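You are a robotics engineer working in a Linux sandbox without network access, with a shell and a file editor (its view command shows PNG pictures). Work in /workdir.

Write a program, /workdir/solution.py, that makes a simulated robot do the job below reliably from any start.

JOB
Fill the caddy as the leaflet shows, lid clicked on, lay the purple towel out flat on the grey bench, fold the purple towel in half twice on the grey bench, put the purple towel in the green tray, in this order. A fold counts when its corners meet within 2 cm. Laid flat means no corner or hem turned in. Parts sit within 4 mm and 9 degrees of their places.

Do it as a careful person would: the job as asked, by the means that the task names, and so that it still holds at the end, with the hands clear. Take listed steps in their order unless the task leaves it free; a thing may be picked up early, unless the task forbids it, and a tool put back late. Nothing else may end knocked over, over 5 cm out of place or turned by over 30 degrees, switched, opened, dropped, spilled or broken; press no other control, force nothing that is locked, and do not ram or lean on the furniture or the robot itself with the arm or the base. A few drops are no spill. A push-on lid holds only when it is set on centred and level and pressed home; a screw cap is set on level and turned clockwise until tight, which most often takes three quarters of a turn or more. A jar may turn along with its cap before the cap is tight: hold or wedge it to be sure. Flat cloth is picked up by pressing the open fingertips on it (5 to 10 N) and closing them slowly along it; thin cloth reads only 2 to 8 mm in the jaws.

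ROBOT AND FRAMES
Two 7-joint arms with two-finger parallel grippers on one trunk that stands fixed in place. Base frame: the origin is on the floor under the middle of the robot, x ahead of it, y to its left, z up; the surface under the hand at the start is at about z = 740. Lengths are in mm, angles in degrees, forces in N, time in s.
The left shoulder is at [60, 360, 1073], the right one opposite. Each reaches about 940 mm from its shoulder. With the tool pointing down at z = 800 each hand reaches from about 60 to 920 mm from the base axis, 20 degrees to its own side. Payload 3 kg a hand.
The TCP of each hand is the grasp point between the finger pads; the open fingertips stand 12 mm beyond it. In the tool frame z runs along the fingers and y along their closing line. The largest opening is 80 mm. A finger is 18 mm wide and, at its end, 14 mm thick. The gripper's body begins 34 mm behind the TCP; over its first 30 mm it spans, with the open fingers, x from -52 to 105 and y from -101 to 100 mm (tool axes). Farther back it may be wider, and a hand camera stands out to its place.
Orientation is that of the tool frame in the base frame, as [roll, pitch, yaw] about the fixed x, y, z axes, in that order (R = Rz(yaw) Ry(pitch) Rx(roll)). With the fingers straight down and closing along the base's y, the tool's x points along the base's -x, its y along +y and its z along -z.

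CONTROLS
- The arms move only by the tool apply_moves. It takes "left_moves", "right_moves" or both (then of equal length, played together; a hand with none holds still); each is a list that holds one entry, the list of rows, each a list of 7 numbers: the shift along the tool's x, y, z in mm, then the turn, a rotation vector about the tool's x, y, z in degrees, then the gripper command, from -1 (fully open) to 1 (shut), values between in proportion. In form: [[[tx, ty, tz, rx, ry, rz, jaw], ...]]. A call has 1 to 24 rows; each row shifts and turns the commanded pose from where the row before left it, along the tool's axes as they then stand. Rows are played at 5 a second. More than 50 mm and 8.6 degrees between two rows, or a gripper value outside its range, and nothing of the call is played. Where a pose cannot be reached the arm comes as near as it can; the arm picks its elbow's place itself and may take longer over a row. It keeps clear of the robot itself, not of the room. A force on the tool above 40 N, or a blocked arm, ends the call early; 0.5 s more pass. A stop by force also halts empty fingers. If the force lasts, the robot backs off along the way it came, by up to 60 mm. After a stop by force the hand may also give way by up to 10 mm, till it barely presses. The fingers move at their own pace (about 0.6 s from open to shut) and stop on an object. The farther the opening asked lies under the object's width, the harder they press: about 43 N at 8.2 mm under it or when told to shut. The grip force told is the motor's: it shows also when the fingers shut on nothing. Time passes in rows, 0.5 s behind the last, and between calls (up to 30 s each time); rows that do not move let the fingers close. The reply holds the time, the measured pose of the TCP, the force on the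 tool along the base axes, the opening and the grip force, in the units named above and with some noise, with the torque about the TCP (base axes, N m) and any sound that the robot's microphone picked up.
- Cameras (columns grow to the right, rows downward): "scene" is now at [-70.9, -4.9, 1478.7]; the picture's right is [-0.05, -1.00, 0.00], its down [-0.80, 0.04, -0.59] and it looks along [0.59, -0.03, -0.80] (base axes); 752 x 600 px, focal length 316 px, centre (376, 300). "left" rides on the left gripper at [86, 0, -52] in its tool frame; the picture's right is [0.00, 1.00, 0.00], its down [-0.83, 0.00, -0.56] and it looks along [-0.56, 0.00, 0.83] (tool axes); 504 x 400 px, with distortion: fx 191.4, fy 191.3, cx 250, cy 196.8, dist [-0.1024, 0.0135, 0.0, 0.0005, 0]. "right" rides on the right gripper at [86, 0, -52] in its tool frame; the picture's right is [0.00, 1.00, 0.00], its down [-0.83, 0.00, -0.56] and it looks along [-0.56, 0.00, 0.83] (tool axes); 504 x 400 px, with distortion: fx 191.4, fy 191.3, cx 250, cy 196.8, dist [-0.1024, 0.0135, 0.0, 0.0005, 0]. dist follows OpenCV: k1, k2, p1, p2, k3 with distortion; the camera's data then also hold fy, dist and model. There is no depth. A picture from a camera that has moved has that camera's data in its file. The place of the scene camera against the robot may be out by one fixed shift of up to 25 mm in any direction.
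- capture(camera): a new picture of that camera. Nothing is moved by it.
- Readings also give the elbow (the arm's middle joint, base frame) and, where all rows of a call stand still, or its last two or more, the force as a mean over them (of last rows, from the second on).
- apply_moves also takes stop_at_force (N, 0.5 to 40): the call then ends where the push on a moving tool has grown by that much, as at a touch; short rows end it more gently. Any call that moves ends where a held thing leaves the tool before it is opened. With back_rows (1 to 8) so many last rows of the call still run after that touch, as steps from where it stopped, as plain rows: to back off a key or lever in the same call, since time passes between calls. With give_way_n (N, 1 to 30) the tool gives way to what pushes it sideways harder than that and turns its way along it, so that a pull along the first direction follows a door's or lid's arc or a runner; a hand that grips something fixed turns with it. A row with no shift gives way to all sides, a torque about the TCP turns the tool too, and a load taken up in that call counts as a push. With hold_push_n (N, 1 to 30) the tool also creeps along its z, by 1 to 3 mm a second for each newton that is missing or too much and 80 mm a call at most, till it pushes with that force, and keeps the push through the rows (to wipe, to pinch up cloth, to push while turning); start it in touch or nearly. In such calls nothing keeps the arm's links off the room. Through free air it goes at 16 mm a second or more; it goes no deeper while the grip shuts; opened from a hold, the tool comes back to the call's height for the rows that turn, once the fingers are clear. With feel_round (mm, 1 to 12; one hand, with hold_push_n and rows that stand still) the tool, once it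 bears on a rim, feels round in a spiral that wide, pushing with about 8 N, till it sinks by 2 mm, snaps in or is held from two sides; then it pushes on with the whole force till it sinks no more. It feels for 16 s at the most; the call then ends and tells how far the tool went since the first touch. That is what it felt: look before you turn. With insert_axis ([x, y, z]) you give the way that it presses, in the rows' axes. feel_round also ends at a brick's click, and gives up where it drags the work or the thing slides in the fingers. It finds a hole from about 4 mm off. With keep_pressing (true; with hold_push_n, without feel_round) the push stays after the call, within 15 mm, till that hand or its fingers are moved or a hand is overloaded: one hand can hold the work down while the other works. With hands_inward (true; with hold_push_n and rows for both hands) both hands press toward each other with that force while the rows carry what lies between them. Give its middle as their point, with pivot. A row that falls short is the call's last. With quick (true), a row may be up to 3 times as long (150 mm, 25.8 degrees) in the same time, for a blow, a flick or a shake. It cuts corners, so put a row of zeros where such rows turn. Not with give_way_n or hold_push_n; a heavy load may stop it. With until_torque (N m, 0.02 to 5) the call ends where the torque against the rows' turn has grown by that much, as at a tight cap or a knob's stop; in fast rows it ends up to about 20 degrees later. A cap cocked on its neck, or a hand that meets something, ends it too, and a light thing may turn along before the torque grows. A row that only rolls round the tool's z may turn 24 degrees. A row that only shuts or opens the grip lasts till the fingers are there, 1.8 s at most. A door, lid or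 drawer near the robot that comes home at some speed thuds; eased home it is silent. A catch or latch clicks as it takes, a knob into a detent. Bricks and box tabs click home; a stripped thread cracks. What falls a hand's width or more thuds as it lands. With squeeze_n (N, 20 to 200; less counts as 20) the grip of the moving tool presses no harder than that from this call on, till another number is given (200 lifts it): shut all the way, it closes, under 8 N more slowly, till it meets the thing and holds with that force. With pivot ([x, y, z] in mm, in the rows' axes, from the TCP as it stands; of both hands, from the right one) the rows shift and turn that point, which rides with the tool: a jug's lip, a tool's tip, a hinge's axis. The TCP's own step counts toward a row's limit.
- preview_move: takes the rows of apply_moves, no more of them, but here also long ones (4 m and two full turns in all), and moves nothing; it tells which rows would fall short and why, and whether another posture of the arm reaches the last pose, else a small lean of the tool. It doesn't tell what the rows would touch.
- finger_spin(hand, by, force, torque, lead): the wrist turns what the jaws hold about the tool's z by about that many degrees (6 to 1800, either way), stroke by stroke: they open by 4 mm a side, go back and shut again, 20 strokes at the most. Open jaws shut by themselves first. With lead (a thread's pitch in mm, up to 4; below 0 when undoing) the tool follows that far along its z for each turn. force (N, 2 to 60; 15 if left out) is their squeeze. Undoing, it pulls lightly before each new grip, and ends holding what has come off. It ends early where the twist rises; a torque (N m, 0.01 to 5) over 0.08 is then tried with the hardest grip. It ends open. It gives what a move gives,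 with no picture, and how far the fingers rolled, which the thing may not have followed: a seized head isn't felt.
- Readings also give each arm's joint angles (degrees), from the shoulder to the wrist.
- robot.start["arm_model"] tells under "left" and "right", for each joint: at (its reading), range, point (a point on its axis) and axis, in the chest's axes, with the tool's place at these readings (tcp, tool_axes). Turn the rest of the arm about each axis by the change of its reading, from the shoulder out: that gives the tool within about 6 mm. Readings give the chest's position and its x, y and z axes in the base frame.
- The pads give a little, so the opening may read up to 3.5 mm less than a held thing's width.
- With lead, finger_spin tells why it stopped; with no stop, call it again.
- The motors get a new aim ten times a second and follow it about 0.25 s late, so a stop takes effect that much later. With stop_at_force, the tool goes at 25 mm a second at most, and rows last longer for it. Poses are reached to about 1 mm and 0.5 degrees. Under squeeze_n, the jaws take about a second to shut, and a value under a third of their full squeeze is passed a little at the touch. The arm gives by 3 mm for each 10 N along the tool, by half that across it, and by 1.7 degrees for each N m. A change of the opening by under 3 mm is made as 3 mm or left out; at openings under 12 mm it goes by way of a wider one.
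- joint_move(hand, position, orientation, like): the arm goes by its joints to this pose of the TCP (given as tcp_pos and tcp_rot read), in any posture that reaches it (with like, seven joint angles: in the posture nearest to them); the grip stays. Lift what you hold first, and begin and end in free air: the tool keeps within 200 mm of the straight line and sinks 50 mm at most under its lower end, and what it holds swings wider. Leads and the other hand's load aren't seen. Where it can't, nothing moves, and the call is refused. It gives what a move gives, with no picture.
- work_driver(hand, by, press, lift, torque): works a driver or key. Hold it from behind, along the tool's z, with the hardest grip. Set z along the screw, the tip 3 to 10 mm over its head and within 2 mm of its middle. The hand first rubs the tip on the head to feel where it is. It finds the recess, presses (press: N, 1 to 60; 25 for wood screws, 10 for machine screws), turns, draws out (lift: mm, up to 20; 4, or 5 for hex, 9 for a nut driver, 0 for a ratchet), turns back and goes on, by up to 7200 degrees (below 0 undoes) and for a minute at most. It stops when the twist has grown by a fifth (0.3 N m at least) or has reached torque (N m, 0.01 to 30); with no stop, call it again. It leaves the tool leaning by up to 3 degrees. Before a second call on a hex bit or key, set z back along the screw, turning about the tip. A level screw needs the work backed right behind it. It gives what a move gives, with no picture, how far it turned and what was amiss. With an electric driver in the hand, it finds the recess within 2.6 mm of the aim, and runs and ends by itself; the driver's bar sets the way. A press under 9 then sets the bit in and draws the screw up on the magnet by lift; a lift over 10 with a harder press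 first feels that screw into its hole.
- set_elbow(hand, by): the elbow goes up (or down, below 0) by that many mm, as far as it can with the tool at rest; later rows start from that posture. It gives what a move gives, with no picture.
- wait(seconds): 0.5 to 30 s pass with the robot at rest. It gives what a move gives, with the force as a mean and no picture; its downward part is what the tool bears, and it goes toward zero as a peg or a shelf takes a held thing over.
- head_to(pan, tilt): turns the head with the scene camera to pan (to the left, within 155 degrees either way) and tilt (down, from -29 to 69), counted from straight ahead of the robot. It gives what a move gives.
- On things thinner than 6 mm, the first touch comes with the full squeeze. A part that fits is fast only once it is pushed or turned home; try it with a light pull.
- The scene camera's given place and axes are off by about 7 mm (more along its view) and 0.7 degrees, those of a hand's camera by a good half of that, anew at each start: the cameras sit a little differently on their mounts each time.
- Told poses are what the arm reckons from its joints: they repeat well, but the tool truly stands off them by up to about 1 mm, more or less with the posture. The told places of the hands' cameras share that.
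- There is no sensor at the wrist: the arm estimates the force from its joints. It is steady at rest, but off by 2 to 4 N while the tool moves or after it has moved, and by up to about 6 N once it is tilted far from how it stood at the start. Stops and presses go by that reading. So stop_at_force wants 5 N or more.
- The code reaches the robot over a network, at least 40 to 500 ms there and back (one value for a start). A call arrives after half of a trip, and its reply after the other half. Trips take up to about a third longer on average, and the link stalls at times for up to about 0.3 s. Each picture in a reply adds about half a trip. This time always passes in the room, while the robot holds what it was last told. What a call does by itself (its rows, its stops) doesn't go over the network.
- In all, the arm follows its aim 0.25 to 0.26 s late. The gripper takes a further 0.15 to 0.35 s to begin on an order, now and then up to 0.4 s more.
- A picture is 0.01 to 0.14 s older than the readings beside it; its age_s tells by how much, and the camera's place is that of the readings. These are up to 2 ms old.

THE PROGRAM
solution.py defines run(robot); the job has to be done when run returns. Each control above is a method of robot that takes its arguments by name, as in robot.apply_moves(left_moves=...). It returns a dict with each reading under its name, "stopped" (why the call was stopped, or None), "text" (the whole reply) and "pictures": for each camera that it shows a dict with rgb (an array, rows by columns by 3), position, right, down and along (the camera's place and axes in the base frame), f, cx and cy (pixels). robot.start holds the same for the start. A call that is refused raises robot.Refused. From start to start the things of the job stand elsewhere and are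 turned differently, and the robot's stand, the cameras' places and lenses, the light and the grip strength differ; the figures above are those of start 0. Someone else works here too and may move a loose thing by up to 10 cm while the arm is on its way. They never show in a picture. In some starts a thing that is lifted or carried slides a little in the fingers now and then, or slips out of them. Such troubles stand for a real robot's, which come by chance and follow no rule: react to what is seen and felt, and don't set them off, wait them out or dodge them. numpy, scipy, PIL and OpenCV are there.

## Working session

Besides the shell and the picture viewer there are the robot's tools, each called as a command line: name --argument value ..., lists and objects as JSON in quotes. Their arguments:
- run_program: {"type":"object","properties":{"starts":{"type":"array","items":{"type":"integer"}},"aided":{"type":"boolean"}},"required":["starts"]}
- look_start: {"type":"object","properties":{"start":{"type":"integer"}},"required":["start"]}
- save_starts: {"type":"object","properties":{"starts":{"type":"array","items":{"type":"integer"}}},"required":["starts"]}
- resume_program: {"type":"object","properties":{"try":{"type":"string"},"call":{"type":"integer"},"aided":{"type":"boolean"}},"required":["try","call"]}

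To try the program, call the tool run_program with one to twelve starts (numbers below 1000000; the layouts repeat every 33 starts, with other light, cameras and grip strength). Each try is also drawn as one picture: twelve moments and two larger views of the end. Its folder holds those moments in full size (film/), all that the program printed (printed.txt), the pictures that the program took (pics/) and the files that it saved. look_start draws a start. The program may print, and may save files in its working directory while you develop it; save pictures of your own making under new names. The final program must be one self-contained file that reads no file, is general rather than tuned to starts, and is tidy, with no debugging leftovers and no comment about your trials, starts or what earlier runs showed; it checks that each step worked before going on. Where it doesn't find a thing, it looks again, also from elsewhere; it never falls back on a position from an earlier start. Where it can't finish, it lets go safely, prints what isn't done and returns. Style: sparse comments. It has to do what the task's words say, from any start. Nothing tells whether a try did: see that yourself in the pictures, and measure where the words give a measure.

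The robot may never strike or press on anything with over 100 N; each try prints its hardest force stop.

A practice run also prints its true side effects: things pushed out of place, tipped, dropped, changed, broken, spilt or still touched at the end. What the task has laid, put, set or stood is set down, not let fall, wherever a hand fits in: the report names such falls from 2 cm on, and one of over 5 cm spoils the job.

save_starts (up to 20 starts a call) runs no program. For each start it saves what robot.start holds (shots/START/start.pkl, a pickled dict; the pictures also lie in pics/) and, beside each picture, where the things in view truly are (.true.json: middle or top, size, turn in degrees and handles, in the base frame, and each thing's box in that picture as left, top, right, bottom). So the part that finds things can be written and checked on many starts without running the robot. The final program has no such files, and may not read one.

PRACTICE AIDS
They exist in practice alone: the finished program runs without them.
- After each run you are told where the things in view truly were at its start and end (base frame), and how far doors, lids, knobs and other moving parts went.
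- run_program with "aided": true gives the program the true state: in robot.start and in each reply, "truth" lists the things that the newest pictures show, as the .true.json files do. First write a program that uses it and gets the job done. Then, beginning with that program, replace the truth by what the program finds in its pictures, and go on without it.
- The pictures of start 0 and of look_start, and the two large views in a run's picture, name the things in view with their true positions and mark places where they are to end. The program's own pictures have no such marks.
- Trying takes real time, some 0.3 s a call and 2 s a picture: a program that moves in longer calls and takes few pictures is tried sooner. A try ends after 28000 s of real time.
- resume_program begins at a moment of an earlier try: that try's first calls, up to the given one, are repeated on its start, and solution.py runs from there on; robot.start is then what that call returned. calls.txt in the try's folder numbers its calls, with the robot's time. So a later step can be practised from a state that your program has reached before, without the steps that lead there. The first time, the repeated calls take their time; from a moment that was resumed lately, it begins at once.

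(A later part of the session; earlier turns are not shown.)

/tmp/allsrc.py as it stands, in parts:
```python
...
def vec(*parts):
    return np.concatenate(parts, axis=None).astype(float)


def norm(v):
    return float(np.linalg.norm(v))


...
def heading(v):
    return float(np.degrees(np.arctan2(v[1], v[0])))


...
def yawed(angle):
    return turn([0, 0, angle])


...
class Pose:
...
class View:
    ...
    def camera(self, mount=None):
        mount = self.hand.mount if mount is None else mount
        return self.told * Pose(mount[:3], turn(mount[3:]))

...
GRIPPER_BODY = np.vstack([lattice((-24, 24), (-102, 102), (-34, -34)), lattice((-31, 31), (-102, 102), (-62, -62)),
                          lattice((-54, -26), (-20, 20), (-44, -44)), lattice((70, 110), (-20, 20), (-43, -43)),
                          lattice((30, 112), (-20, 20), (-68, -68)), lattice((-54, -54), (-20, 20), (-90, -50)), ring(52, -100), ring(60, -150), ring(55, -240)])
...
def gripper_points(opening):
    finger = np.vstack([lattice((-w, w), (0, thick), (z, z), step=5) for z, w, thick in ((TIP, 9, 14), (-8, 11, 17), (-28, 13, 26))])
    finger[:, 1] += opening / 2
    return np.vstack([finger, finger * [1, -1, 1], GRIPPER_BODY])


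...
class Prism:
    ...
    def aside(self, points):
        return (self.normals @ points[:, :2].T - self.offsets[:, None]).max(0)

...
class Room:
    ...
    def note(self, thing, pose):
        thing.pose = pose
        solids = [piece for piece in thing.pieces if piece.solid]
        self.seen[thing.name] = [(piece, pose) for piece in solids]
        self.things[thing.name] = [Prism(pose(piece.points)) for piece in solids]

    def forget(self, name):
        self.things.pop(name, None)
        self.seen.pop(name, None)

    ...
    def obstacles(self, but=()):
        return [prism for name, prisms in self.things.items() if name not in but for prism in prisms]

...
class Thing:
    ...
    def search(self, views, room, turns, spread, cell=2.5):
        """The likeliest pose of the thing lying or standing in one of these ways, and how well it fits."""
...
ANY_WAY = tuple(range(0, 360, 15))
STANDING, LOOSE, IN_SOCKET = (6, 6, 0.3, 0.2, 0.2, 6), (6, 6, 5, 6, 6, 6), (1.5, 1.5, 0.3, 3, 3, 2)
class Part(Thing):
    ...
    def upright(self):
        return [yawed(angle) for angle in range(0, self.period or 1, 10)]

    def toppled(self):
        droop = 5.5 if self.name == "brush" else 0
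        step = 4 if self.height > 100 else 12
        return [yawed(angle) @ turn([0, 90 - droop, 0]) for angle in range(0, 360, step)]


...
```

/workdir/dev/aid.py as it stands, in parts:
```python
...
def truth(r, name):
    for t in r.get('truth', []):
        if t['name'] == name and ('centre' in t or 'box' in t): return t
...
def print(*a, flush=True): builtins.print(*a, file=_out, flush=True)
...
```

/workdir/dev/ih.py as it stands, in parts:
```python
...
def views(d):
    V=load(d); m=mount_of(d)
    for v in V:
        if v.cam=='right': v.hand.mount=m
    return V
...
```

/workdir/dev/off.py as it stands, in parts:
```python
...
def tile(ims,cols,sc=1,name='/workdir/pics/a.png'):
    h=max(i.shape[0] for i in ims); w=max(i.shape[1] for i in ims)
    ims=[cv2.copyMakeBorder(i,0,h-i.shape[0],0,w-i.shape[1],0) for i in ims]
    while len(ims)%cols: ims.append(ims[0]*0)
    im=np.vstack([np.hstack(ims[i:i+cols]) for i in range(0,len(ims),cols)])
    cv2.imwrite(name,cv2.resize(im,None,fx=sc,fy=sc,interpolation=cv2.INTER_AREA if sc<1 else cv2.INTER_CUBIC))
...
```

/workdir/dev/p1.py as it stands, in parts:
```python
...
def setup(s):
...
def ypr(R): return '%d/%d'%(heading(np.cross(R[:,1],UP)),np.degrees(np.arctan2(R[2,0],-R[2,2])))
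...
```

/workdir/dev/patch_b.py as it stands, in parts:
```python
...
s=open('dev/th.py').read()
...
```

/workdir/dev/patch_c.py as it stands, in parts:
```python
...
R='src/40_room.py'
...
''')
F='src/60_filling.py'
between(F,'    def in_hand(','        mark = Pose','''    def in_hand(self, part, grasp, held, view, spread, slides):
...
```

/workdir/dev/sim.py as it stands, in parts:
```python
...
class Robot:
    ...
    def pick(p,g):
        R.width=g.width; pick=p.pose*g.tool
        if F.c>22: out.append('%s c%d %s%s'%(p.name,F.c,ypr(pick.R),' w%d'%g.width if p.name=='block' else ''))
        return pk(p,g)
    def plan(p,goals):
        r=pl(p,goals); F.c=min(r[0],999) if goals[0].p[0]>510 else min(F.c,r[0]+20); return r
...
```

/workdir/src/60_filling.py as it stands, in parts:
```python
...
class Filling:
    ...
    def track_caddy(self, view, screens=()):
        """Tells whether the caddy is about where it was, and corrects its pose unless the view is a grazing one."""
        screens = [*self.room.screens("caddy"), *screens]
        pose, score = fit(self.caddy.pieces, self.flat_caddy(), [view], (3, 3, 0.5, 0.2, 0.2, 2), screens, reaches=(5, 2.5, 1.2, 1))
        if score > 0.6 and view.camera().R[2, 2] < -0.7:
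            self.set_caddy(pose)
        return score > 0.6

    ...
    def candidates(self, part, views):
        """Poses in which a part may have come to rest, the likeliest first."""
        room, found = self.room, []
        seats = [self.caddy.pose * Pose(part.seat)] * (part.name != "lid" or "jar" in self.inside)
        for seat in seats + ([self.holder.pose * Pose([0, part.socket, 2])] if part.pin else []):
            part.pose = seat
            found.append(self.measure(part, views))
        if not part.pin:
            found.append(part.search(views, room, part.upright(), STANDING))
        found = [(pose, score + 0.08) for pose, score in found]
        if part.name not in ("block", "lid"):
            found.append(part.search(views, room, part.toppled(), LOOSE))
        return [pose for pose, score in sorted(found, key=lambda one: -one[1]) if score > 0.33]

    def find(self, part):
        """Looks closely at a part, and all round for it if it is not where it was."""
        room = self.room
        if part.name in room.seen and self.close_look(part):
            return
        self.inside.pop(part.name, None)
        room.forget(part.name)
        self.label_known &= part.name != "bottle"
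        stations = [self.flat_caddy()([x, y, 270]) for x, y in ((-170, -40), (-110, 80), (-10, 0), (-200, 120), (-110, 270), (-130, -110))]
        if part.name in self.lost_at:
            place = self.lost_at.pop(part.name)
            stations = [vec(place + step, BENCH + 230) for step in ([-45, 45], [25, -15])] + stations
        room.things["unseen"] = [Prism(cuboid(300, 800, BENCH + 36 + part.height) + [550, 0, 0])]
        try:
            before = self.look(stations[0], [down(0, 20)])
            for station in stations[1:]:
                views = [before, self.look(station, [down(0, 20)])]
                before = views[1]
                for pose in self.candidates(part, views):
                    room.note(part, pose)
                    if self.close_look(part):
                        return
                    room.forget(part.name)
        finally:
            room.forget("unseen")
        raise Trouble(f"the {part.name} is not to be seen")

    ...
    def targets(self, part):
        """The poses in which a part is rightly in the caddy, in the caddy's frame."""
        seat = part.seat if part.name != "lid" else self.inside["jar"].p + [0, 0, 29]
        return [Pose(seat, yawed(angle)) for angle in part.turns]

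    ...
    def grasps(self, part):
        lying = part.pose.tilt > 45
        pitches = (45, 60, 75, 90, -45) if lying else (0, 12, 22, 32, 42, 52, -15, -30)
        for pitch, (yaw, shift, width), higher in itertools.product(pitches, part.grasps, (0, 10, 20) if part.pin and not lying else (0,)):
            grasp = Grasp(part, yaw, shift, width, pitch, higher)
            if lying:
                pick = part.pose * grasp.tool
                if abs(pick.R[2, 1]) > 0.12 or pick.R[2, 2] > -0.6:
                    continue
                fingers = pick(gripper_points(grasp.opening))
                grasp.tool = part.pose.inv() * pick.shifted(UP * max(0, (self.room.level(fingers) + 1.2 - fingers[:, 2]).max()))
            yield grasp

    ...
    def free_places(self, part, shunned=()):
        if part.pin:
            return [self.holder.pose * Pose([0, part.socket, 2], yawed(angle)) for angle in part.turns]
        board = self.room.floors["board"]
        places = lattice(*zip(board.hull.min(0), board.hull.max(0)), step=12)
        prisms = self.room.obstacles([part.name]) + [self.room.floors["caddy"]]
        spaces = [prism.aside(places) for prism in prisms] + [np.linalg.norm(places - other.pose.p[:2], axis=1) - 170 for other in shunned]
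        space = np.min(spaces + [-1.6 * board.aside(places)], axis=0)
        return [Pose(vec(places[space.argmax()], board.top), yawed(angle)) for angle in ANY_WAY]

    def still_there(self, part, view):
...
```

```bash
cd /workdir; for f in runs/094_start*/out.txt; do echo $f; sed -n '/TESTDROP/,$p' $f | grep -E "^>>" | cut -c1-210 | head -24; done
```

```text
runs/094_start508/out.txt
>> TESTDROP bottle [ 482.8 -256.   854.7]
>> NOTE slip bottle carry [ 482.8 -256.   854.7] 0.0
>> NOTE candidates bottle [([464.0, -262.0, 780.0], 0)] ([464.0, -262.0, 781.0], 0)
>> CLOSE bottle True 0.89 err [ 0.6 -0.2 -0.7] tilt 0.1/0 yaw -0.3 true miss [-74. -21. -16.]
>> PLAN bottle 6 ('88/0', '-60/0', 15, array([ 0.,  0., 58.]))
>> INHAND bottle 0.20/0.44 foot [-1.1  0.5 -1.1] turn [-0.   0.1 -0.3]
>> LOW lower_in bottle put_in True tries 1 [0.4 0.1 0.8]
>> CLOSE bottle True 0.53 err [ 1.6 -0.5 -0.3] tilt 0.1/0 yaw 0.5 true miss [-1.  1.  0.]
>> END t=112 bottle ('[-2,1,0]', 0, -90.0)
runs/094_start509/out.txt
>> TESTDROP brush [ 507.3 -321.7  863.5]
>> NOTE slip brush carry [ 507.3 -321.7  863.5] 0.0
>> NOTE candidates brush [([486.0, -320.0, 784.0], 0)] ([485.0, -320.0, 787.0], 0)
>> CLOSE brush True 0.94 err [ 0.8  0.  -2.9] tilt 0.0/0 true miss [-101.     5.   -13.5]
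>> PLAN brush 0 ('1/0', '0/0', 33, array([ 0.,  0., 66.]))
>> INHAND brush 0.19/0.36 foot [0. 0. 0.] turn [0. 0. 0.]
>> LOW lower_in brush put_in True tries 1 [-0.4 -0.9 -0.4]
>> CLOSE brush True 0.76 err [ 0.9  1.  -2.5] tilt 0.0/0 true miss [ 0.  -1.   2.5]
>> END t=84 brush ('[0,-2,2]', 0, 139.0)
runs/094_start510/out.txt
>> TESTDROP stick [ 476.5 -307.1  923.3]
>> INHAND stick 0.01/0.01 foot [0. 0. 0.] turn [0. 0. 0.]
>> NOTE slip stick carry [ 476.5 -307.1  923.3] 0.0
>> NOTE candidates stick [([439.0, -258.0, 753.0], 90)] ([440.0, -260.0, 751.0], 90)
>> CLOSE stick True 0.85 err [-0.2  0.   1.8] tilt 89.9/90 true miss [-146.   13.  -56.]
>> PLAN stick 72 ('108/-44', '119/45', 5, array([-54.7,  -0.6,  87. ]))
>> PLAN stick 71 ('108/-44', '-29/44', 5, array([-54.7,  -0.6,  87. ]))
>> CLOSE jar True 0.55 err [0.1 1.2 0.7] tilt 0.3/0 true miss [-85.    8.  -16.5]
>> PLAN jar 16 ('29/11', '-29/12', 40, array([ 0. ,  0. , 28.6]))
>> CLOSE stick True 0.89 err [0.3 0.3 1.6] tilt 90.1/90 true miss [-146.   13.  -56.]
>> PLAN stick 13 ('-72/-45', '-105/45', 5, array([-36.4,   0.4,  86.8]))
>> MISSED stick
>> NOTE withdraw stick close_look
>> CLOSE stick True 0.89 err [0.1 0.2 1.4] tilt 90.1/90 true miss [-146.   13.  -56.]
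>> PLAN stick 13 ('-72/-45', '-105/45', 5, array([-36.7,   0.4,  86.8]))
>> MISSED stick
>> CLOSE stick True 0.87 err [-0.1  0.7  1.6] tilt 89.8/90 true miss [-146.   13.  -56.]
>> PLAN stick 72 ('107/-44', '119/45', 5, array([-54.8,  -0.6,  87. ]))
>> PLAN stick 71 ('107/-44', '-29/44', 5, array([-54.8,  -0.6,  87. ]))
>> CLOSE lid True 0.88 err [0.2 0.9 0.5] tilt 0.0/0 true miss [-150.   -32.   -45.2]
>> PLAN lid 17 ('59/21', '-15/22', 42, array([ 0. ,  0. , 16.5]))
>> CLOSE stick True 0.90 err [0.5 0.2 1. ] tilt 90.1/90 true miss [-146.   13.  -56.]
>> PLAN stick 12 ('-72/-45', '-105/45', 5, array([-37.1,   0.4,  86.8]))
>> MISSED stick
runs/094_start511/out.txt
>> TESTDROP file [ 475.3 -215.4  929.5]
>> INHAND file 0.00/0.00 foot [0. 0. 0.] turn [0. 0. 0.]
>> NOTE slip file carry [ 475.3 -215.4  929.5] 0.0
>> NOTE candidates file [([370.0, -185.0, 724.0], 89)] ([380.0, -187.0, 757.0], 90)
>> CLOSE file False 0.32 err [ -9.7   2.  -32.5] tilt 88.6/90 yaw -43.0 true miss [-206.   -12.   -50.2]
>> NOTE candidates file [([366.0, -194.0, 761.0], 89)] ([380.0, -187.0, 757.0], 90)
>> CLOSE file True 0.39 err [-8.4 -7.8  4. ] tilt 89.4/90 yaw -12.0 true miss [-206.   -12.   -50.2]
>> PLAN file 29 ('-174/-44', '179/44', 18, array([-62.7,   3.3,  87.5]))
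>> NOT THERE
>> MISSED file
>> CLOSE file True 0.43 err [-3.  -6.6  3.8] tilt 90.6/90 yaw -11.4 true miss [-206.   -12.   -50.2]
>> PLAN file 53 ('6/-45', '179/44', 18, array([-30.1,  -1.6,  86.6]))
>> PLAN file 40 ('6/-45', '0/44', 18, array([-30.1,  -1.6,  86.6]))
>> MISSED file
>> CLOSE file True 0.44 err [-1.9 -6.5  3.5] tilt 90.5/90 yaw -10.2 true miss [-206.   -12.   -50.2]
>> PLAN file 53 ('6/-45', '179/44', 18, array([-30.3,  -1.6,  86.6]))
>> PLAN file 40 ('6/-45', '0/44', 18, array([-30.3,  -1.6,  86.6]))
>> MISSED file
>> CLOSE file True 0.44 err [-2.  -6.6  3.2] tilt 90.4/90 yaw -9.1 true miss [-206.   -12.   -50.2]
>> PLAN file 53 ('6/-45', '179/44', 18, array([-30.4,  -1.6,  86.6]))
>> PLAN file 40 ('6/-45', '0/44', 18, array([-30.4,  -1.6,  86.6]))
>> MISSED file
>> CLOSE file True 0.52 err [-2.  -6.9 -3.1] tilt 87.9/90 yaw -87.2 true miss [-206.   -12.   -50.2]
>> PLAN file 50 ('5/-42', '179/44', 18, array([-29.4,   0.1,  87.9]))
runs/094_start512/out.txt
>> TESTDROP pen [ 479.7 -301.2  878.3]
>> INHAND pen 0.24/0.21 foot [0. 0. 0.] turn [0. 0. 0.]
>> NOTE slip pen carry [ 479.7 -301.2  878.3] 0.0
>> NOTE candidates pen [] ([459.0, -309.0, 804.0], 0)
>> NOTE candidates pen [([466.0, -311.0, 750.0], 93)] ([459.0, -309.0, 804.0], 0)
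>> CLOSE pen False 0.27 err [  7.1  -1.8 -54.2] tilt 93.3/0 true miss [-127.   -40.    -3.5]
>> NOTE candidates pen [([463.0, -348.0, 754.0], 92)] ([459.0, -309.0, 804.0], 0)
>> CLOSE pen False 0.19 err [  3.8 -39.  -50.5] tilt 92.1/0 true miss [-127.   -40.    -3.5]
>> NOTE candidates pen [([588.0, -267.0, 807.0], 2), ([463.0, -347.0, 753.0], 90)] ([459.0, -309.0, 804.0], 0)
>> CLOSE pen False 0.19 err [128.7  41.9   3.5] tilt 2.3/0 true miss [-127.   -40.    -3.5]
>> CLOSE pen False 0.21 err [  3.6 -37.7 -51. ] tilt 90.2/0 true miss [-127.   -40.    -3.5]
>> NOTE candidates pen [([486.0, -355.0, 751.0], 89), ([588.0, -268.0, 807.0], 2)] ([459.0, -309.0, 804.0], 0)
>> CLOSE pen False 0.18 err [ 27.4 -46.2 -52.6] tilt 88.8/0 true miss [-127.   -40.    -3.5]
>> CLOSE pen False 0.19 err [128.6  40.9   3.4] tilt 1.9/0 true miss [-127.   -40.    -3.5]
>> NOTE candidates pen [([483.0, -351.0, 756.0], 92)] ([459.0, -309.0, 804.0], 0)
>> CLOSE pen False 0.20 err [ 24.  -42.2 -48. ] tilt 91.6/0 true miss [-127.   -40.    -3.5]
>> NOTE candidates pen [([461.0, -350.0, 753.0], 92)] ([459.0, -309.0, 804.0], 0)
>> CLOSE pen False 0.17 err [  1.7 -41.  -50.6] tilt 92.3/0 true miss [-127.   -40.    -3.5]
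>> TROUBLE pen find the pen is not to be seen
>> TROUBLE pen install the pen is not to be seen
>> FAILED the pen is not to be seen
>> NOTE candidates pen [([463.0, -350.0, 751.0], 91)] ([459.0, -309.0, 804.0], 0)
>> CLOSE pen False 0.22 err [  4.2 -40.9 -53.4] tilt 90.5/0 true miss [-127.   -40.    -3.5]
>> NOTE candidates pen [([587.0, -269.0, 807.0], 2), ([463.0, -349.0, 752.0], 92)] ([459.0, -309.0, 804.0], 0)
runs/094_start513/out.txt
>> TESTDROP lid [ 489.3 -191.2  809.6]
>> NOTE slip lid carry [ 489.3 -191.2  809.6] 0.0
>> NOTE candidates lid [([472.0, -195.0, 755.0], 0)] ([473.0, -194.0, 754.0], 0)
>> CLOSE lid True 0.92 err [-0.7 -0.4  0.8] tilt 0.0/0 true miss [-69.  -14.  -45.2]
>> PLAN lid 3 ('31/-14', '0/-14', 42, array([ 0. ,  0. , 15.9]))
>> INHAND lid 0.27/0.38 foot [0. 0. 0.] turn [0. 0. 0.]
>> LOW lower_in lid put_in False tries 1 [ 0.5 -1.3 12.2]
>> CLOSE lid False 0.20 err [74.5 -3.2 45.1] tilt 0.3/180 true miss [-73.    4.  -45.2]
>> NOTE candidates lid [([468.0, -177.0, 755.0], 0)] ([469.0, -177.0, 754.0], 180)
>> CLOSE lid True 0.47 err [-0.2 -0.3  1.2] tilt 0.0/180 true miss [-73.    4.  -45.2]
>> PLAN lid 3 ('27/-15', '13/-15', 42, array([ 0. ,  0. , 15.9]))
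>> INHAND lid 0.17/0.25 foot [0. 0. 0.] turn [0. 0. 0.]
>> LOW lower_in lid put_in False tries 1 [-0.6  0.2 12.6]
>> CLOSE lid False 0.30 err [ 2.6  0.2 -5.7] tilt 0.3/180 true miss [9.  2.  5.8]
>> NOTE candidates lid [([571.0, -181.0, 783.0], 0), ([563.0, -180.0, 799.0], 0)] ([564.0, -180.0, 805.0], 180)
>> CLOSE lid False 0.30 err [  7.   -0.8 -22.2] tilt 0.0/180 true miss [9.  2.  5.8]
>> CLOSE lid False 0.25 err [-0.8 -0.1 -5.9] tilt 0.3/180 true miss [9.  2.  5.8]
>> NOTE candidates lid [([563.0, -180.0, 799.0], 0), ([572.0, -180.0, 783.0], 0)] ([564.0, -180.0, 805.0], 180)
>> CLOSE lid False 0.30 err [-0.6  0.1 -6. ] tilt 0.3/180 true miss [9.  2.  5.8]
>> CLOSE lid False 0.27 err [  7.5  -0.3 -22.4] tilt 0.0/180 true miss [9.  2.  5.8]
>> NOTE candidates lid [] ([564.0, -180.0, 805.0], 180)
>> NOTE candidates lid [([570.0, -199.0, 783.0], 0), ([566.0, -182.0, 799.0], 0)] ([564.0, -180.0, 805.0], 180)
>> CLOSE lid False 0.02 err [  5.6 -19.3 -22.4] tilt 0.0/180 true miss [9.  2.  5.8]
>> CLOSE lid False 0.25 err [ 2.3 -2.  -5.9] tilt 0.2/180 true miss [9.  2.  5.8]
runs/094_start514/out.txt
>> TESTDROP bottle [ 485.4 -354.2  855.1]
>> NOTE slip bottle carry [ 485.4 -354.2  855.1] 0.0
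>> NOTE candidates bottle [([463.0, -363.0, 781.0], 0)] ([462.0, -362.0, 781.0], 0)
>> CLOSE bottle True 0.86 err [ 0.5 -0.9 -0.2] tilt 0.0/0 yaw -0.6 true miss [-76. -21. -16.]
>> PLAN bottle 6 ('-111/0', '30/0', 15, array([ 0.,  0., 58.]))
>> INHAND bottle 0.37/0.41 foot [ 0. -0. -0.] turn [0. 0. 0.]
>> LOW lower_in bottle put_in True tries 1 [-0.6  0.7 -0.3]
>> CLOSE bottle True 0.49 err [ 0.5 -1.2  0.2] tilt 0.2/0 yaw 0.2 true miss [0. 0. 0.]
>> END t=93 bottle ('[-1,0,0]', 0, -89.0)
runs/094_start515/out.txt
>> TESTDROP block [ 437.1 -263.   860.4]
>> NOTE slip block carry [ 437.1 -263.   860.4] 18.0
>> NOTE candidates block [([433.0, -241.0, 760.0], 0)] ([433.0, -241.0, 760.0], 0)
>> CLOSE block True 0.70 err [-0.2  0.3  0.6] tilt 0.0/0 yaw -0.1 true miss [-105.   72.  -16.]
>> PLAN block inf None
>> PLAN block inf None
>> CLOSE bottle True 0.82 err [ 0.1  0.3 -0.4] tilt 0.0/0 yaw -0.1 true miss [-129.   22.  -16.]
>> PLAN bottle inf None
>> CLOSE block True 0.68 err [0.1 0.  0.9] tilt 0.0/0 yaw -0.1 true miss [-105.   72.  -16.]
>> PLAN block inf None
>> PLAN block inf None
>> CLOSE brush True 0.90 err [-0.   0.4 -2.9] tilt 0.0/0 true miss [-191.    39.   -13.5]
>> PLAN brush inf None
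>> CLOSE block True 0.68 err [0.2 0.3 1.1] tilt 0.0/0 yaw -0.1 true miss [-105.   72.  -16.]
>> PLAN block inf None
>> PLAN block inf None
>> CLOSE lid True 0.86 err [0.1 0.4 1.1] tilt 0.0/0 true miss [-74.   -8.  -45.2]
>> PLAN lid inf None
>> CLOSE block True 0.68 err [0.2 0.4 1.3] tilt 0.0/0 yaw -0.2 true miss [-105.   72.  -16.]
>> PLAN block inf None
>> PLAN block inf None
>> CLOSE jar True 0.59 err [-0.3  0.2  0.5] tilt 0.0/0 true miss [-149.    27.   -16.5]
>> PLAN jar inf None
>> CLOSE block True 0.66 err [0.1 0.5 1.3] tilt 0.0/0 yaw -0.1 true miss [-105.   72.  -16.]
```

```bash
cd /workdir; sed -n '/TESTDROP/,$p' runs/094_start513/out.txt | cut -c1-200 | sed -n 8,52p
```

```text
#58 lid close_look apply  t=75.8  | r p[545.9, -195.1, 827.5] f[1, 0, 1] gap 52.6 gf 0 q[24, 23, -6, 126, 9, 43, 11] e-287 real 113
>> CLOSE lid True 0.92 err [-0.7 -0.4  0.8] tilt 0.0/0 true miss [-69.  -14.  -45.2]
>> PLAN lid 3 ('31/-14', '0/-14', 42, array([ 0. ,  0. , 15.9]))
#60 lid pick_up apply  t=77.0  | r p[545.8, -195.6, 827.5] f[2, 0, 2] gap 52.6 gf 0 q[24, 23, -6, 126, 9, 43, 11] e-287 real 115
#61 lid pick_up apply  t=79.2  | r p[472.6, -195.2, 787.2] f[1, -1, 2] gap 52.6 gf 0 q[11, 21, 13, 154, 14, -9, -23] e-307 real 117
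   measure 2 0.71 [-0.   0.1  0.1] tilt 0.1
   measure 1 0.50 [-0.1  0.8  0.1] tilt 0.0
#63 lid pick_up apply  t=80.5  | r p[472.1, -194.8, 787.0] f[0, -1, 2] gap 52.6 gf 0 q[11, 21, 13, 154, 14, -9, -23] e-307 real 120
#64 lid pick_up apply {'stop_at_force': 8} t=82.0  | r p[471.6, -195.1, 764.6] f[0, -1, 1] gap 52.6 gf 0 q[10, 26, 13, 152, 13, -12, -23] e-304 real 121
#65 lid pick_up apply  t=82.8  | r p[472.9, -195.3, 764.3] f[0, -1, 1] gap 52.6 gf 0 q[11, 26, 12, 152, 13, -12, -23] e-304 real 122
#66 lid pick_up apply  t=83.7  | r p[471.7, -194.0, 764.8] f[1, -1, 1] gap 52.6 gf 0 q[11, 26, 12, 152, 13, -13, -23] e-303 real 123
#67 lid pick_up apply  t=84.5  | r p[471.9, -193.9, 765.0] f[1, -1, 0] gap 52.6 gf 0 q[11, 26, 12, 152, 13, -13, -23] e-303 real 124
#68 lid pick_up apply  t=85.3  | r p[472.9, -195.0, 763.7] f[0, 0, 1] gap 52.6 gf 0 q[11, 26, 12, 152, 13, -12, -23] e-304 real 125
#69 lid pick_up apply  t=87.1  | r p[472.8, -194.6, 763.8] f[0, 0, 1] gap 40.6 gf 42 q[11, 26, 12, 152, 14, -12, -23] e-303 real 128
#70 lid pick_up apply  t=88.1  | r p[472.1, -195.7, 786.6] f[1, -1, 0] gap 40.6 gf 42 q[10, 21, 13, 154, 13, -9, -23] e-308 real 129
#71 lid carry apply  t=89.7  | r p[536.4, -181.4, 823.1] f[1, -1, 0] gap 40.6 gf 42 q[51, 22, -24, 143, 22, 4, 6] e-236 real 133
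   caddy True [0. 0. 0. 0. 0. 0.]
>> INHAND lid 0.27/0.38 foot [0. 0. 0.] turn [0. 0. 0.]
#73 lid put_in apply  t=90.9  | r p[536.2, -180.7, 821.2] f[1, -2, 1] gap 40.6 gf 42 q[50, 22, -24, 143, 22, 4, 6] e-235 real 136
#74 lid put_in apply  t=91.8  | r p[536.2, -180.7, 821.2] f[1, -2, 1] gap 40.6 gf 42 q[50, 22, -24, 143, 22, 4, 6] e-237 real 137
#75 lid put_in apply  t=92.6  | r p[537.3, -180.7, 821.2] f[0, -1, 0] gap 40.6 gf 41 q[51, 22, -24, 143, 22, 4, 7] e-235 real 139
#76 lid put_in apply  t=93.5  | r p[537.2, -180.8, 821.2] f[0, -1, 0] gap 40.6 gf 42 q[51, 22, -24, 143, 22, 4, 7] e-235 real 140
#77 lid put_in apply  t=94.3  | r p[537.1, -180.7, 821.2] f[0, 0, 2] gap 40.6 gf 42 q[49, 22, -22, 143, 23, 4, 6] e-239 real 142
#78 lid put_in apply {'stop_at_force': 6} t=96.7 STOP | r p[537.1, -180.7, 814.6] f[1, 1, 2] gap 40.6 gf 42 q[49, 23, -22, 142, 23, 3, 6] e-235 real 146
   ! stopped in row 9 (right hand): the force on the tool changed by as much as was asked
#79 lid put_in apply  t=97.5  | r p[536.3, -181.8, 820.5] f[1, -1, 0] gap 40.6 gf 42 q[50, 22, -24, 143, 22, 4, 6] e-237 real 148
>> LOW lower_in lid put_in False tries 1 [ 0.5 -1.3 12.2]
#80 press_lid apply {'hold_push_n': 28, 'insert_axis': [0.2588190451025207, -1.1817803680091998e-16, 0.9659258262890682]} t=100.5  | r p[537.9, -179.9, 808.4] f[-4, -1, 29] gap 40.6 gf 42 q[46, 24, -1
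#81 press_lid apply  t=101.3  | r p[535.7, -180.7, 808.7] f[2, 1, 8] gap 40.6 gf 42 q[46, 24, -19, 143, 24, 1, 5] e-236 real 158
#82 press_lid apply {'hold_push_n': 28, 'feel_round': 4, 'insert_axis': [0.2588190451025207, -1.1817803680091998e-16, 0.9659258262890682]} t=118.2  | r p[535.3, -180.2, 808.7] f[0, 0, 9] gap 40.6 gf 4
   ! the right tool went since the first touch: [-0.3, 0.5, -0.1]
#83 lid let_go apply  t=120.0  | r p[532.5, -180.8, 814.5] f[0, 0, 0] gap 52.6 gf 0 q[48, 22, -21, 144, 23, 1, 6] e-237 real 209
#84 lid let_go apply  t=121.0  | r p[532.0, -181.0, 844.5] f[2, 0, 0] gap 52.6 gf 0 q[56, 18, -30, 145, 19, 5, 9] e-246 real 211
#85 lid close_look apply  t=122.4  | r p[532.0, -180.6, 951.1] f[0, 1, 0] gap 52.6 gf 0 q[79, -2, -59, 145, -19, 22, 36] e-344 real 212
#86 lid close_look joint  t=124.9  | r p[610.0, -179.3, 945.8] f[1, 0, 0] gap 52.6 gf 0 q[19, 20, -2, 109, 5, 63, 13] e-302 real 215
#87 lid close_look apply  t=125.7  | r p[610.0, -178.8, 902.0] f[1, 0, 2] gap 52.6 gf 0 q[19, 24, -2, 111, 5, 58, 13] e-295 real 216
   caddy True [ 3.6 -0.8  0.  -0.  -0.1 -2.3]
#89 lid close_look apply  t=127.5  | r p[536.6, -155.4, 834.3] f[1, -2, 0] gap 52.6 gf 0 q[22, 24, 0, 123, 7, 48, 16] e-285 real 219
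   caddy True [ 0.5  0.1 -0.1 -0.1 -0.2 -0.1]
>> CLOSE lid False 0.20 err [74.5 -3.2 45.1] tilt 0.3/180 true miss [-73.    4.  -45.2]
#91 lid find apply  t=129.8  | r p[453.3, -286.6, 939.9] f[1, -1, 1] gap 52.6 gf 0 q[14, -3, -5, 141, 3, 62, 7] e-351 real 223
#93 lid find apply  t=132.0  | r p[517.4, -170.5, 940.0] f[2, 0, 1] gap 52.6 gf 0 q[20, 11, 1, 122, 7, 66, 16] e-311 real 226
>> NOTE candidates lid [([468.0, -177.0, 755.0], 0)] ([469.0, -177.0, 754.0], 180)
#95 lid close_look apply  t=134.7  | r p[541.1, -176.5, 826.6] f[-1, -2, 1] gap 52.6 gf 0 q[20, 23, 0, 126, 6, 43, 15] e-292 real 230
#97 lid close_look apply  t=136.4  | r p[467.6, -151.4, 816.9] f[2, -1, 1] gap 52.6 gf 0 q[22, 18, 3, 135, 8, 40, 19] e-288 real 233
```

```bash
cd /workdir; sed -n '/PLAN stick 13/,$p' runs/094_start510/out.txt | cut -c1-200 | sed -n 1,18p; cd dev; python3 - <<'E'
from ih import *
V=[v for v in views('/workdir/runs/094_start513') if v.tag in('lid put_in','lid pick_up','lid close_look')]
print([v.tag for v in V][:12])
for v in V[:9]: print(v.tag, {k:v.truth.get('cream jar lid',{}).get(k) for k in('centre','tilt')}, v.truth.get('wooden caddy',{}).get('centre'))
tile([bgr(v) for v in V[2:8]],3,1)
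E
```

```text
>> PLAN stick 13 ('-72/-45', '-105/45', 5, array([-36.4,   0.4,  86.8]))
#62 stick pick_up apply  t=95.4  | r p[439.0, -235.7, 801.5] f[-1, -1, 0] gap 15.8 gf 0 q[-22, 18, 36, 146, -12, 34, 25] e-377 real 135
#63 stick pick_up joint  t=97.8  | r p[418.6, -229.0, 797.0] f[-1, -1, -1] gap 15.8 gf 0 q[-16, 18, 34, 145, -26, 41, -32] e-360 real 138
#64 stick pick_up joint  t=100.2  | r p[409.3, -230.3, 797.0] f[-1, -1, -1] gap 15.8 gf 0 q[-7, 18, 30, 145, -38, 47, -88] e-338 real 141
#65 stick pick_up joint  t=102.5  | r p[413.8, -233.6, 802.2] f[-4, -2, -1] gap 15.8 gf 0 q[0, 18, 28, 144, -51, 53, -144] e-320 real 143
#66 stick pick_up joint  t=104.8  | r p[430.6, -229.7, 815.5] f[-2, -3, 1] gap 15.8 gf 0 q[7, 18, 26, 144, -64, 59, -201] e-304 real 145
   measure 3 0.87 [-0.2  0.4 -0.2] tilt 90.1
   measure 1 0.89 [-1.   2.1 -0. ] tilt 90.1
#68 stick pick_up apply  t=106.4  | r p[430.6, -229.3, 814.3] f[-2, -2, 1] gap 15.8 gf 0 q[7, 19, 26, 143, -64, 60, -201] e-303 real 148
#69 stick pick_up apply {'stop_at_force': 8} t=108.3  | r p[430.3, -228.8, 788.3] f[-2, -2, 1] gap 15.8 gf 0 q[8, 23, 25, 142, -67, 60, -198] e-298 real 150
#70 stick pick_up apply  t=109.9  | r p[430.4, -228.8, 788.5] f[-2, -2, 1] gap 0.0 gf 26 q[8, 23, 25, 142, -67, 60, -198] e-298 real 151
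#71 stick let_go apply  t=111.9  | r p[430.4, -228.8, 788.5] f[-2, -2, 1] gap 16.0 gf 0 q[8, 23, 25, 142, -67, 60, -198] e-298 real 153
#72 stick let_go apply  t=113.3  | r p[430.1, -228.9, 846.6] f[0, -1, -2] gap 16.0 gf 0 q[6, 12, 28, 145, -60, 60, -206] e-307 real 155
>> MISSED stick
>> NOTE withdraw stick close_look
#73 stick close_look apply  t=116.3  | r p[430.6, -229.4, 969.6] f[-3, -2, 0] gap 16.0 gf 0 q[-63, 35, 104, 144, -66, 94, -209] e-468 real 159
#74 stick close_look joint  t=119.0  | r p[384.7, -269.1, 889.9] f[1, -1, -1] gap 16.0 gf 0 q[-36, 16, 68, 143, -44, 81, -135] e-367 real 161
#75 stick close_look joint  t=121.8  | r p[416.8, -284.7, 926.9] f[0, -2, -3] gap 16.0 gf 0 q[-20, -1, 42, 142, -22, 70, -61] e-326 real 165
['lid close_look', 'lid pick_up', 'lid close_look', 'lid pick_up', 'lid put_in', 'lid close_look', 'lid close_look', 'lid close_look', 'lid close_look', 'lid pick_up', 'lid put_in', 'lid put_in']
lid close_look {'centre': [388.0, -213.0, 754.0], 'tilt': 0} [558.0, -253.0, 762.0]
lid pick_up {'centre': [388.0, -213.0, 754.0], 'tilt': 0} [558.0, -253.0, 762.0]
lid close_look {'centre': [473.0, -194.0, 754.0], 'tilt': 0} [562.0, -252.0, 762.0]
lid pick_up {'centre': [473.0, -194.0, 754.0], 'tilt': 0} [562.0, -252.0, 762.0]
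lid put_in {'centre': [536.0, -180.0, 814.0], 'tilt': 0} [562.0, -252.0, 762.0]
lid close_look {'centre': [469.0, -177.0, 754.0], 'tilt': 180} [562.0, -253.0, 762.0]
lid close_look {'centre': [469.0, -177.0, 754.0], 'tilt': 180} [562.0, -253.0, 762.0]
lid close_look {'centre': [469.0, -177.0, 754.0], 'tilt': 180} [562.0, -253.0, 762.0]
lid close_look {'centre': [469.0, -177.0, 754.0], 'tilt': 180} [562.0, -253.0, 762.0]
```

```bash
cd /workdir; cat src/45_search.py; grep -l "feel_round" runs/0[5-9]*_start*/out.txt; cat dev/p1.py | head -40
```

```text
# ---------------------------------------------------------------- finding things

class Thing:
    """Its frame stands in the middle of its foot."""

    def __init__(self, name, pieces):
        self.name, self.pieces, self.pose = name, pieces, None
        self.points = np.vstack([piece.points for piece in pieces])
        self.height = float(self.points[:, 2].max())
        self.middle = vec(0, 0, self.height / 2)

    def stencils(self, rest, cell):
        """For each coloured piece: its colour, its height, and a stencil that answers to it as seen from above."""
        half = int(np.abs(rest(self.points)[:, :2]).max() / cell) + 6
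        covered = np.zeros((2 * half + 1, 2 * half + 1), np.uint8)
        for piece in sorted(self.pieces, key=lambda piece: (-rest(piece.points)[:, 2].max(), piece.solid)):
            points = rest(piece.points)
            whole = cv2.fillConvexPoly(covered * 0, ((points[hull_order(points), :2] / cell + half) * 16).astype(np.int32), 1, cv2.LINE_8, 4)
            inside, around = whole & ~covered, cv2.dilate(whole, np.ones((9, 9))) - cv2.dilate(whole, np.ones((3, 3)))
            covered |= whole
            if piece.colour and inside.sum() > 0.3 * whole.sum():
                yield piece.colour, round(points[:, 2].mean() / 3) * 3, (inside / inside.sum() - 0.8 * around / around.sum()).astype(np.float32)

    def search(self, views, room, turns, spread, cell=2.5):
        """The likeliest pose of the thing lying or standing in one of these ways, and how well it fits."""
        grid = np.stack(np.meshgrid(np.arange(250, 740, cell), np.arange(-650, 200, cell)), -1)
        floor = room.level(grid.reshape(-1, 2)).reshape(grid.shape[:2])
        maps, rests = {}, [Pose(-vec((R @ self.middle)[:2], (self.points @ R.T)[:, 2].min()), R) for R in turns]

        def evidence(colour, height):
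            total, count = 0, 0
            for view in views:
                pixels = view.pixels(np.dstack([grid, floor + height]))
                within = np.all((pixels > 0) & (pixels < [view.val.shape[1], 0.82 * view.val.shape[0]]), axis=-1)
                light = np.clip(view.val / np.percentile(view.val, 80) - 0.5, 0, 1) if colour in PALE else 1
                total, count = total + within * view.sample(view.likeness(colour) * light, pixels), count + within
            return (total / np.maximum(count, 1)).astype(np.float32)

        best, which = np.full(floor.shape, -1.0), np.zeros(floor.shape, int)
        for i, rest in enumerate(rests):
            answer = 0
            for colour, height, stencil in self.stencils(rest, cell):
                if (colour, height) not in maps:
                    maps[colour, height] = evidence(colour, height)
                answer = answer + cv2.filter2D(maps[colour, height], -1, stencil)
            best, which = np.maximum(best, answer), np.where(answer > best, i, which)
        for _, pose in room.screens(self.name, "caddy", "jar" if self.name == "lid" else ""):
            best[np.linalg.norm(grid - pose.p[:2], axis=-1) < 12] = -1
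        found = []
        for _ in range(3):
            at = np.unravel_index(best.argmax(), best.shape)
            pose = rests[which[at]].shifted(vec(grid[at], floor[at]))
            found.append(fit(self.pieces, pose, views, spread, room.screens(self.name), Pose(pose(self.middle))))
            best[np.linalg.norm(grid - grid[at], axis=-1) < 18] = -1
        return max(found, key=lambda one: one[1])
runs/088_start31/out.txt
runs/094_start513/out.txt
from shapes import *
import time
def setup(s):
    st=pickle.load(open('/workdir/shots/%d/start.pkl'%s,'rb')); rig=Rig(types.SimpleNamespace(start=st)); room=Room(rig); F=Filling(rig,room); T=TRUTH[s]
    c=T['wooden caddy']['centre']; F.set_caddy(Pose([c[0],c[1],748])); board=F.caddy.pose*Pose([-105,0,0]); room.wall=c[1]-290
    room.floors['board']=Prism(board(cuboid(165,120,0))); behind=Pose([c[0],c[1],0])
    room.things["behind"] = [Prism(behind(cuboid(150, 600, 810) + [235, 300, 0]))]+[Prism(behind(cuboid(100, 400, top) + [x + 100, 380, 0])) for x, top in ((110, 880), (135, 950), (160, 1010))]
    room.note(F.holder,board*Pose([-136,-60,0]))
    for n,p in F.parts.items():
        t=T.get(NAMES[n])
        if t is None or 'yaw' not in t:
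            if p.pin: room.note(p,F.holder.pose*Pose([0,p.socket,2]))
            continue
        room.note(p,tpose(types.SimpleNamespace(truth=T),n))
    return F
def ypr(R): return '%d/%d'%(heading(np.cross(R[:,1],UP)),np.degrees(np.arctan2(R[2,0],-R[2,2])))
if __name__=='__main__':
  for s in (map(int,sys.argv[1:]) if sys.argv[1:] else range(33)):
    F=setup(s); out=[]; t0=time.time()
    for n,p in F.parts.items():
        if p.pose is None: out.append(n+'?'); continue
        tg=F.targets(p); c,g,goal=F.plan(F.hand,p,[F.caddy.pose*t for t in tg]); kind=''; i=0
        if c>40 and not p.pin:
            for kind_,h,pen in (('ASIDE ',F.hand,15),('LEFT ',F.hand.rig.left,35)):
                r=F.plan(h,p,F.free_places(p))
                if r[0]+pen<c: c,g,goal=r[0]+pen,*r[1:]; kind=kind_
        if g is None: out.append(n.upper()+' NONE'); continue
        pick=p.pose*g.tool; put=goal*g.tool
        if c>19 or s<5: out.append('%s%s c%d %s>%s%s'%(kind,n[:3],c,ypr(pick.R),ypr(put.R).split('/')[0],(' w%d s%d'%(g.width,g.tool.p[1]) if n=='block' else ' z%d'%g.tool.p[2] if p.pin else '')))
        F.inside[n]=tg[i]; F.room.note(p,F.caddy.pose*tg[i])
    print(s,' | '.join(out),'%.0fs'%(time.time()-t0),flush=True)
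```

```bash
cd /workdir; python3 - <<'E'
p='src/60_filling.py'; s=open(p).read()
def sub(a,b):
    global s
    assert s.count(a)==1,a; s=s.replace(a,b)
sub('view.camera().R[2, 2] < -0.7','view.camera().R[2, 2] < -0.58')
sub('''        if not part.pin:
            found.append(part.search(views, room, part.upright(), STANDING))
''','''        found.append(part.search(views, room, part.upright(), STANDING))
''')
sub('''                before = views[1]
''','''                before = views[1]
                self.track_caddy(before)
''')
sub('''fingers = pick(gripper_points(grasp.opening))
''','''fingers = pick(gripper_points(grasp.opening)[:-len(GRIPPER_BODY)])
''')
sub('''        return [Pose(vec(places[space.argmax()], board.top), yawed(angle)) for angle in ANY_WAY]
''','''        best = places[space.argmax()]
        spare = places[np.where(np.linalg.norm(places - best, axis=1) > 70, space, -np.inf).argmax()]
        return [Pose(vec(place, board.top), yawed(angle)) for place in (best, spare) for angle in ANY_WAY]
''')
open(p,'w').write(s)
E
cat > dev/ly.py <<'E'
"""planner on lying parts in a realistic state"""
import sim,p1,sys
from sim import *
def job(a):
    name,k=a; rng=np.random.default_rng(k); F=p1.setup(14); R=Robot(14); F.hand.rig.robot=R
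    for n,p in F.parts.items():
        if n==name: break
        F.inside[n]=F.targets(p)[0]; F.room.note(p,F.caddy.pose*F.inside[n])
    p=F.parts[name]; F.room.forget(name); Rr=p.toppled()[rng.integers(len(p.toppled()))]
    for _ in range(99):
        pose=Pose(vec(rng.uniform(390,470),rng.uniform(-330,-170),748)-vec((Rr@p.middle)[:2],(p.points@Rr.T)[:,2].min()),Rr)
        pts=pose(np.linspace([0,0,0],[0,0,p.height],12))
        if min(pr.aside(pts).min() for pr in F.room.obstacles()+[F.room.floors['caddy']])>14: break
    F.room.note(p,pose); t0=time.time(); s='%s %s hd%d'%(name,pose(p.middle).round(),heading(pose.R[:,2]))
    for goals in ([F.caddy.pose*t for t in F.targets(p)],F.free_places(p)):
        c,g,goal=F.plan(p,goals)
        s+=' | none' if g is None else ' | c%d %s>%s z%.0f'%(c,ypr((pose*g.tool).R),ypr((goal*g.tool).R),(pose*g.tool).p[2]-748)
    return s+' %.0fs'%(time.time()-t0)
if __name__=='__main__':
    from multiprocessing import Pool
    for l in Pool(2).imap(job,[(n,k) for n in sys.argv[2:] for k in range(int(sys.argv[1]))]): print(l,flush=True)
E
cd dev; time python3 ly.py 6 stick file pen brush bottle jar
python3 - <<'E'
from ih import *
import p1
d='/workdir/runs/094_start512'; V=[v for v in views(d) if v.tag=='pen find']; F=p1.setup(17); F.room.forget('pen'); p=F.parts['pen']
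for i in range(5):
    r=p.search(V[i:i+2],F.room,p.upright(),STANDING); print(r[0].p,r[1])
E
```

```text
stick [ 391. -200.  750.] hd-55 | none | none 0s
stick [ 424. -198.  750.] hd168 | c59 -11/-14>-105/75 z15 | none 0s
stick [ 414. -200.  750.] hd-59 | none | none 0s
stick [ 409. -202.  750.] hd-68 | none | none 0s
stick [ 431. -174.  750.] hd-100 | none | none 0s
stick [ 455. -248.  750.] hd-120 | none | none 0s
file [ 391. -200.  750.] hd-55 | none | none 0s
file [ 424. -198.  750.] hd168 | c67 -11/-30>180/59 z16 | c43 -11/-30>0/59 z16 0s
file [ 414. -200.  750.] hd-59 | none | none 0s
file [ 409. -202.  750.] hd-68 | none | none 0s
file [ 431. -174.  750.] hd-100 | none | none 0s
file [ 455. -248.  750.] hd-120 | none | none 0s
pen [ 412. -323.  752.] hd-55 | none | c27 124/0>-15/90 z13 0s
pen [ 424. -198.  752.] hd168 | c77 168/45>75/-45 z16 | c15 -11/0>-15/90 z13 1s
pen [ 414. -200.  752.] hd-59 | none | none 0s
pen [ 409. -202.  752.] hd-68 | none | c26 112/-14>44/75 z15 0s
pen [ 431. -174.  752.] hd-100 | none | none 0s
pen [ 455. -248.  752.] hd-120 | none | c24 59/-14>-15/75 z15 0s
brush [ 412. -323.  762.] hd-59 | c82 120/-9>-135/75 z17 | c25 120/-9>104/75 z17 0s
brush [ 424. -198.  762.] hd168 | c34 168/39>59/-45 z17 | c18 -11/5>89/90 z17 1s
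brush [ 414. -200.  762.] hd-59 | none | none 0s
brush [ 409. -202.  762.] hd-72 | c116 108/-9>-135/75 z17 | c27 108/5>89/90 z17 0s
brush [ 431. -174.  762.] hd-108 | c30 -108/39>59/-45 z17 | c26 72/-9>104/75 z17 0s
brush [ 455. -248.  762.] hd-120 | c33 -120/39>59/-45 z17 | c22 59/-9>104/75 z17 1s
bottle [ 391. -200.  760.] hd-59 | none | none 0s
bottle [ 424. -198.  760.] hd168 | none | c23 -11/0>29/90 z13 0s
bottle [ 414. -200.  760.] hd-59 | none | none 0s
bottle [ 409. -202.  760.] hd-72 | none | c26 108/-14>0/75 z15 0s
bottle [ 431. -174.  760.] hd-108 | none | c29 72/0>29/90 z13 0s
bottle [ 455. -248.  760.] hd-120 | none | none 0s
jar [ 412. -323.  768.] hd-59 | c23 120/-30>120/59 z20 | c23 120/-30>89/59 z20 0s
jar [ 466. -307.  768.] hd168 | none | none 0s
jar [ 448. -300.  768.] hd-59 | c15 120/-30>120/59 z20 | c15 120/-30>89/59 z20 0s
jar [ 437. -315.  768.] hd-72 | c20 108/-30>120/59 z20 | c20 108/-30>89/59 z20 0s
jar [ 431. -174.  768.] hd-108 | none | none 0s
jar [ 413. -321.  768.] hd-120 | none | none 0s
[ 459.3 -308.5  748.1] 0.7593300938606262
[ 458.7 -308.3  748. ] 0.7506583333015442
[ 459.4 -308.7  748. ] 0.7699270844459534
[ 459.2 -309.   748.1] 0.7803321480751038
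[ 459.2 -308.9  748.1] 0.7865231037139893
real	0m3.700s
user	0m6.618s
sys	0m0.215s
```

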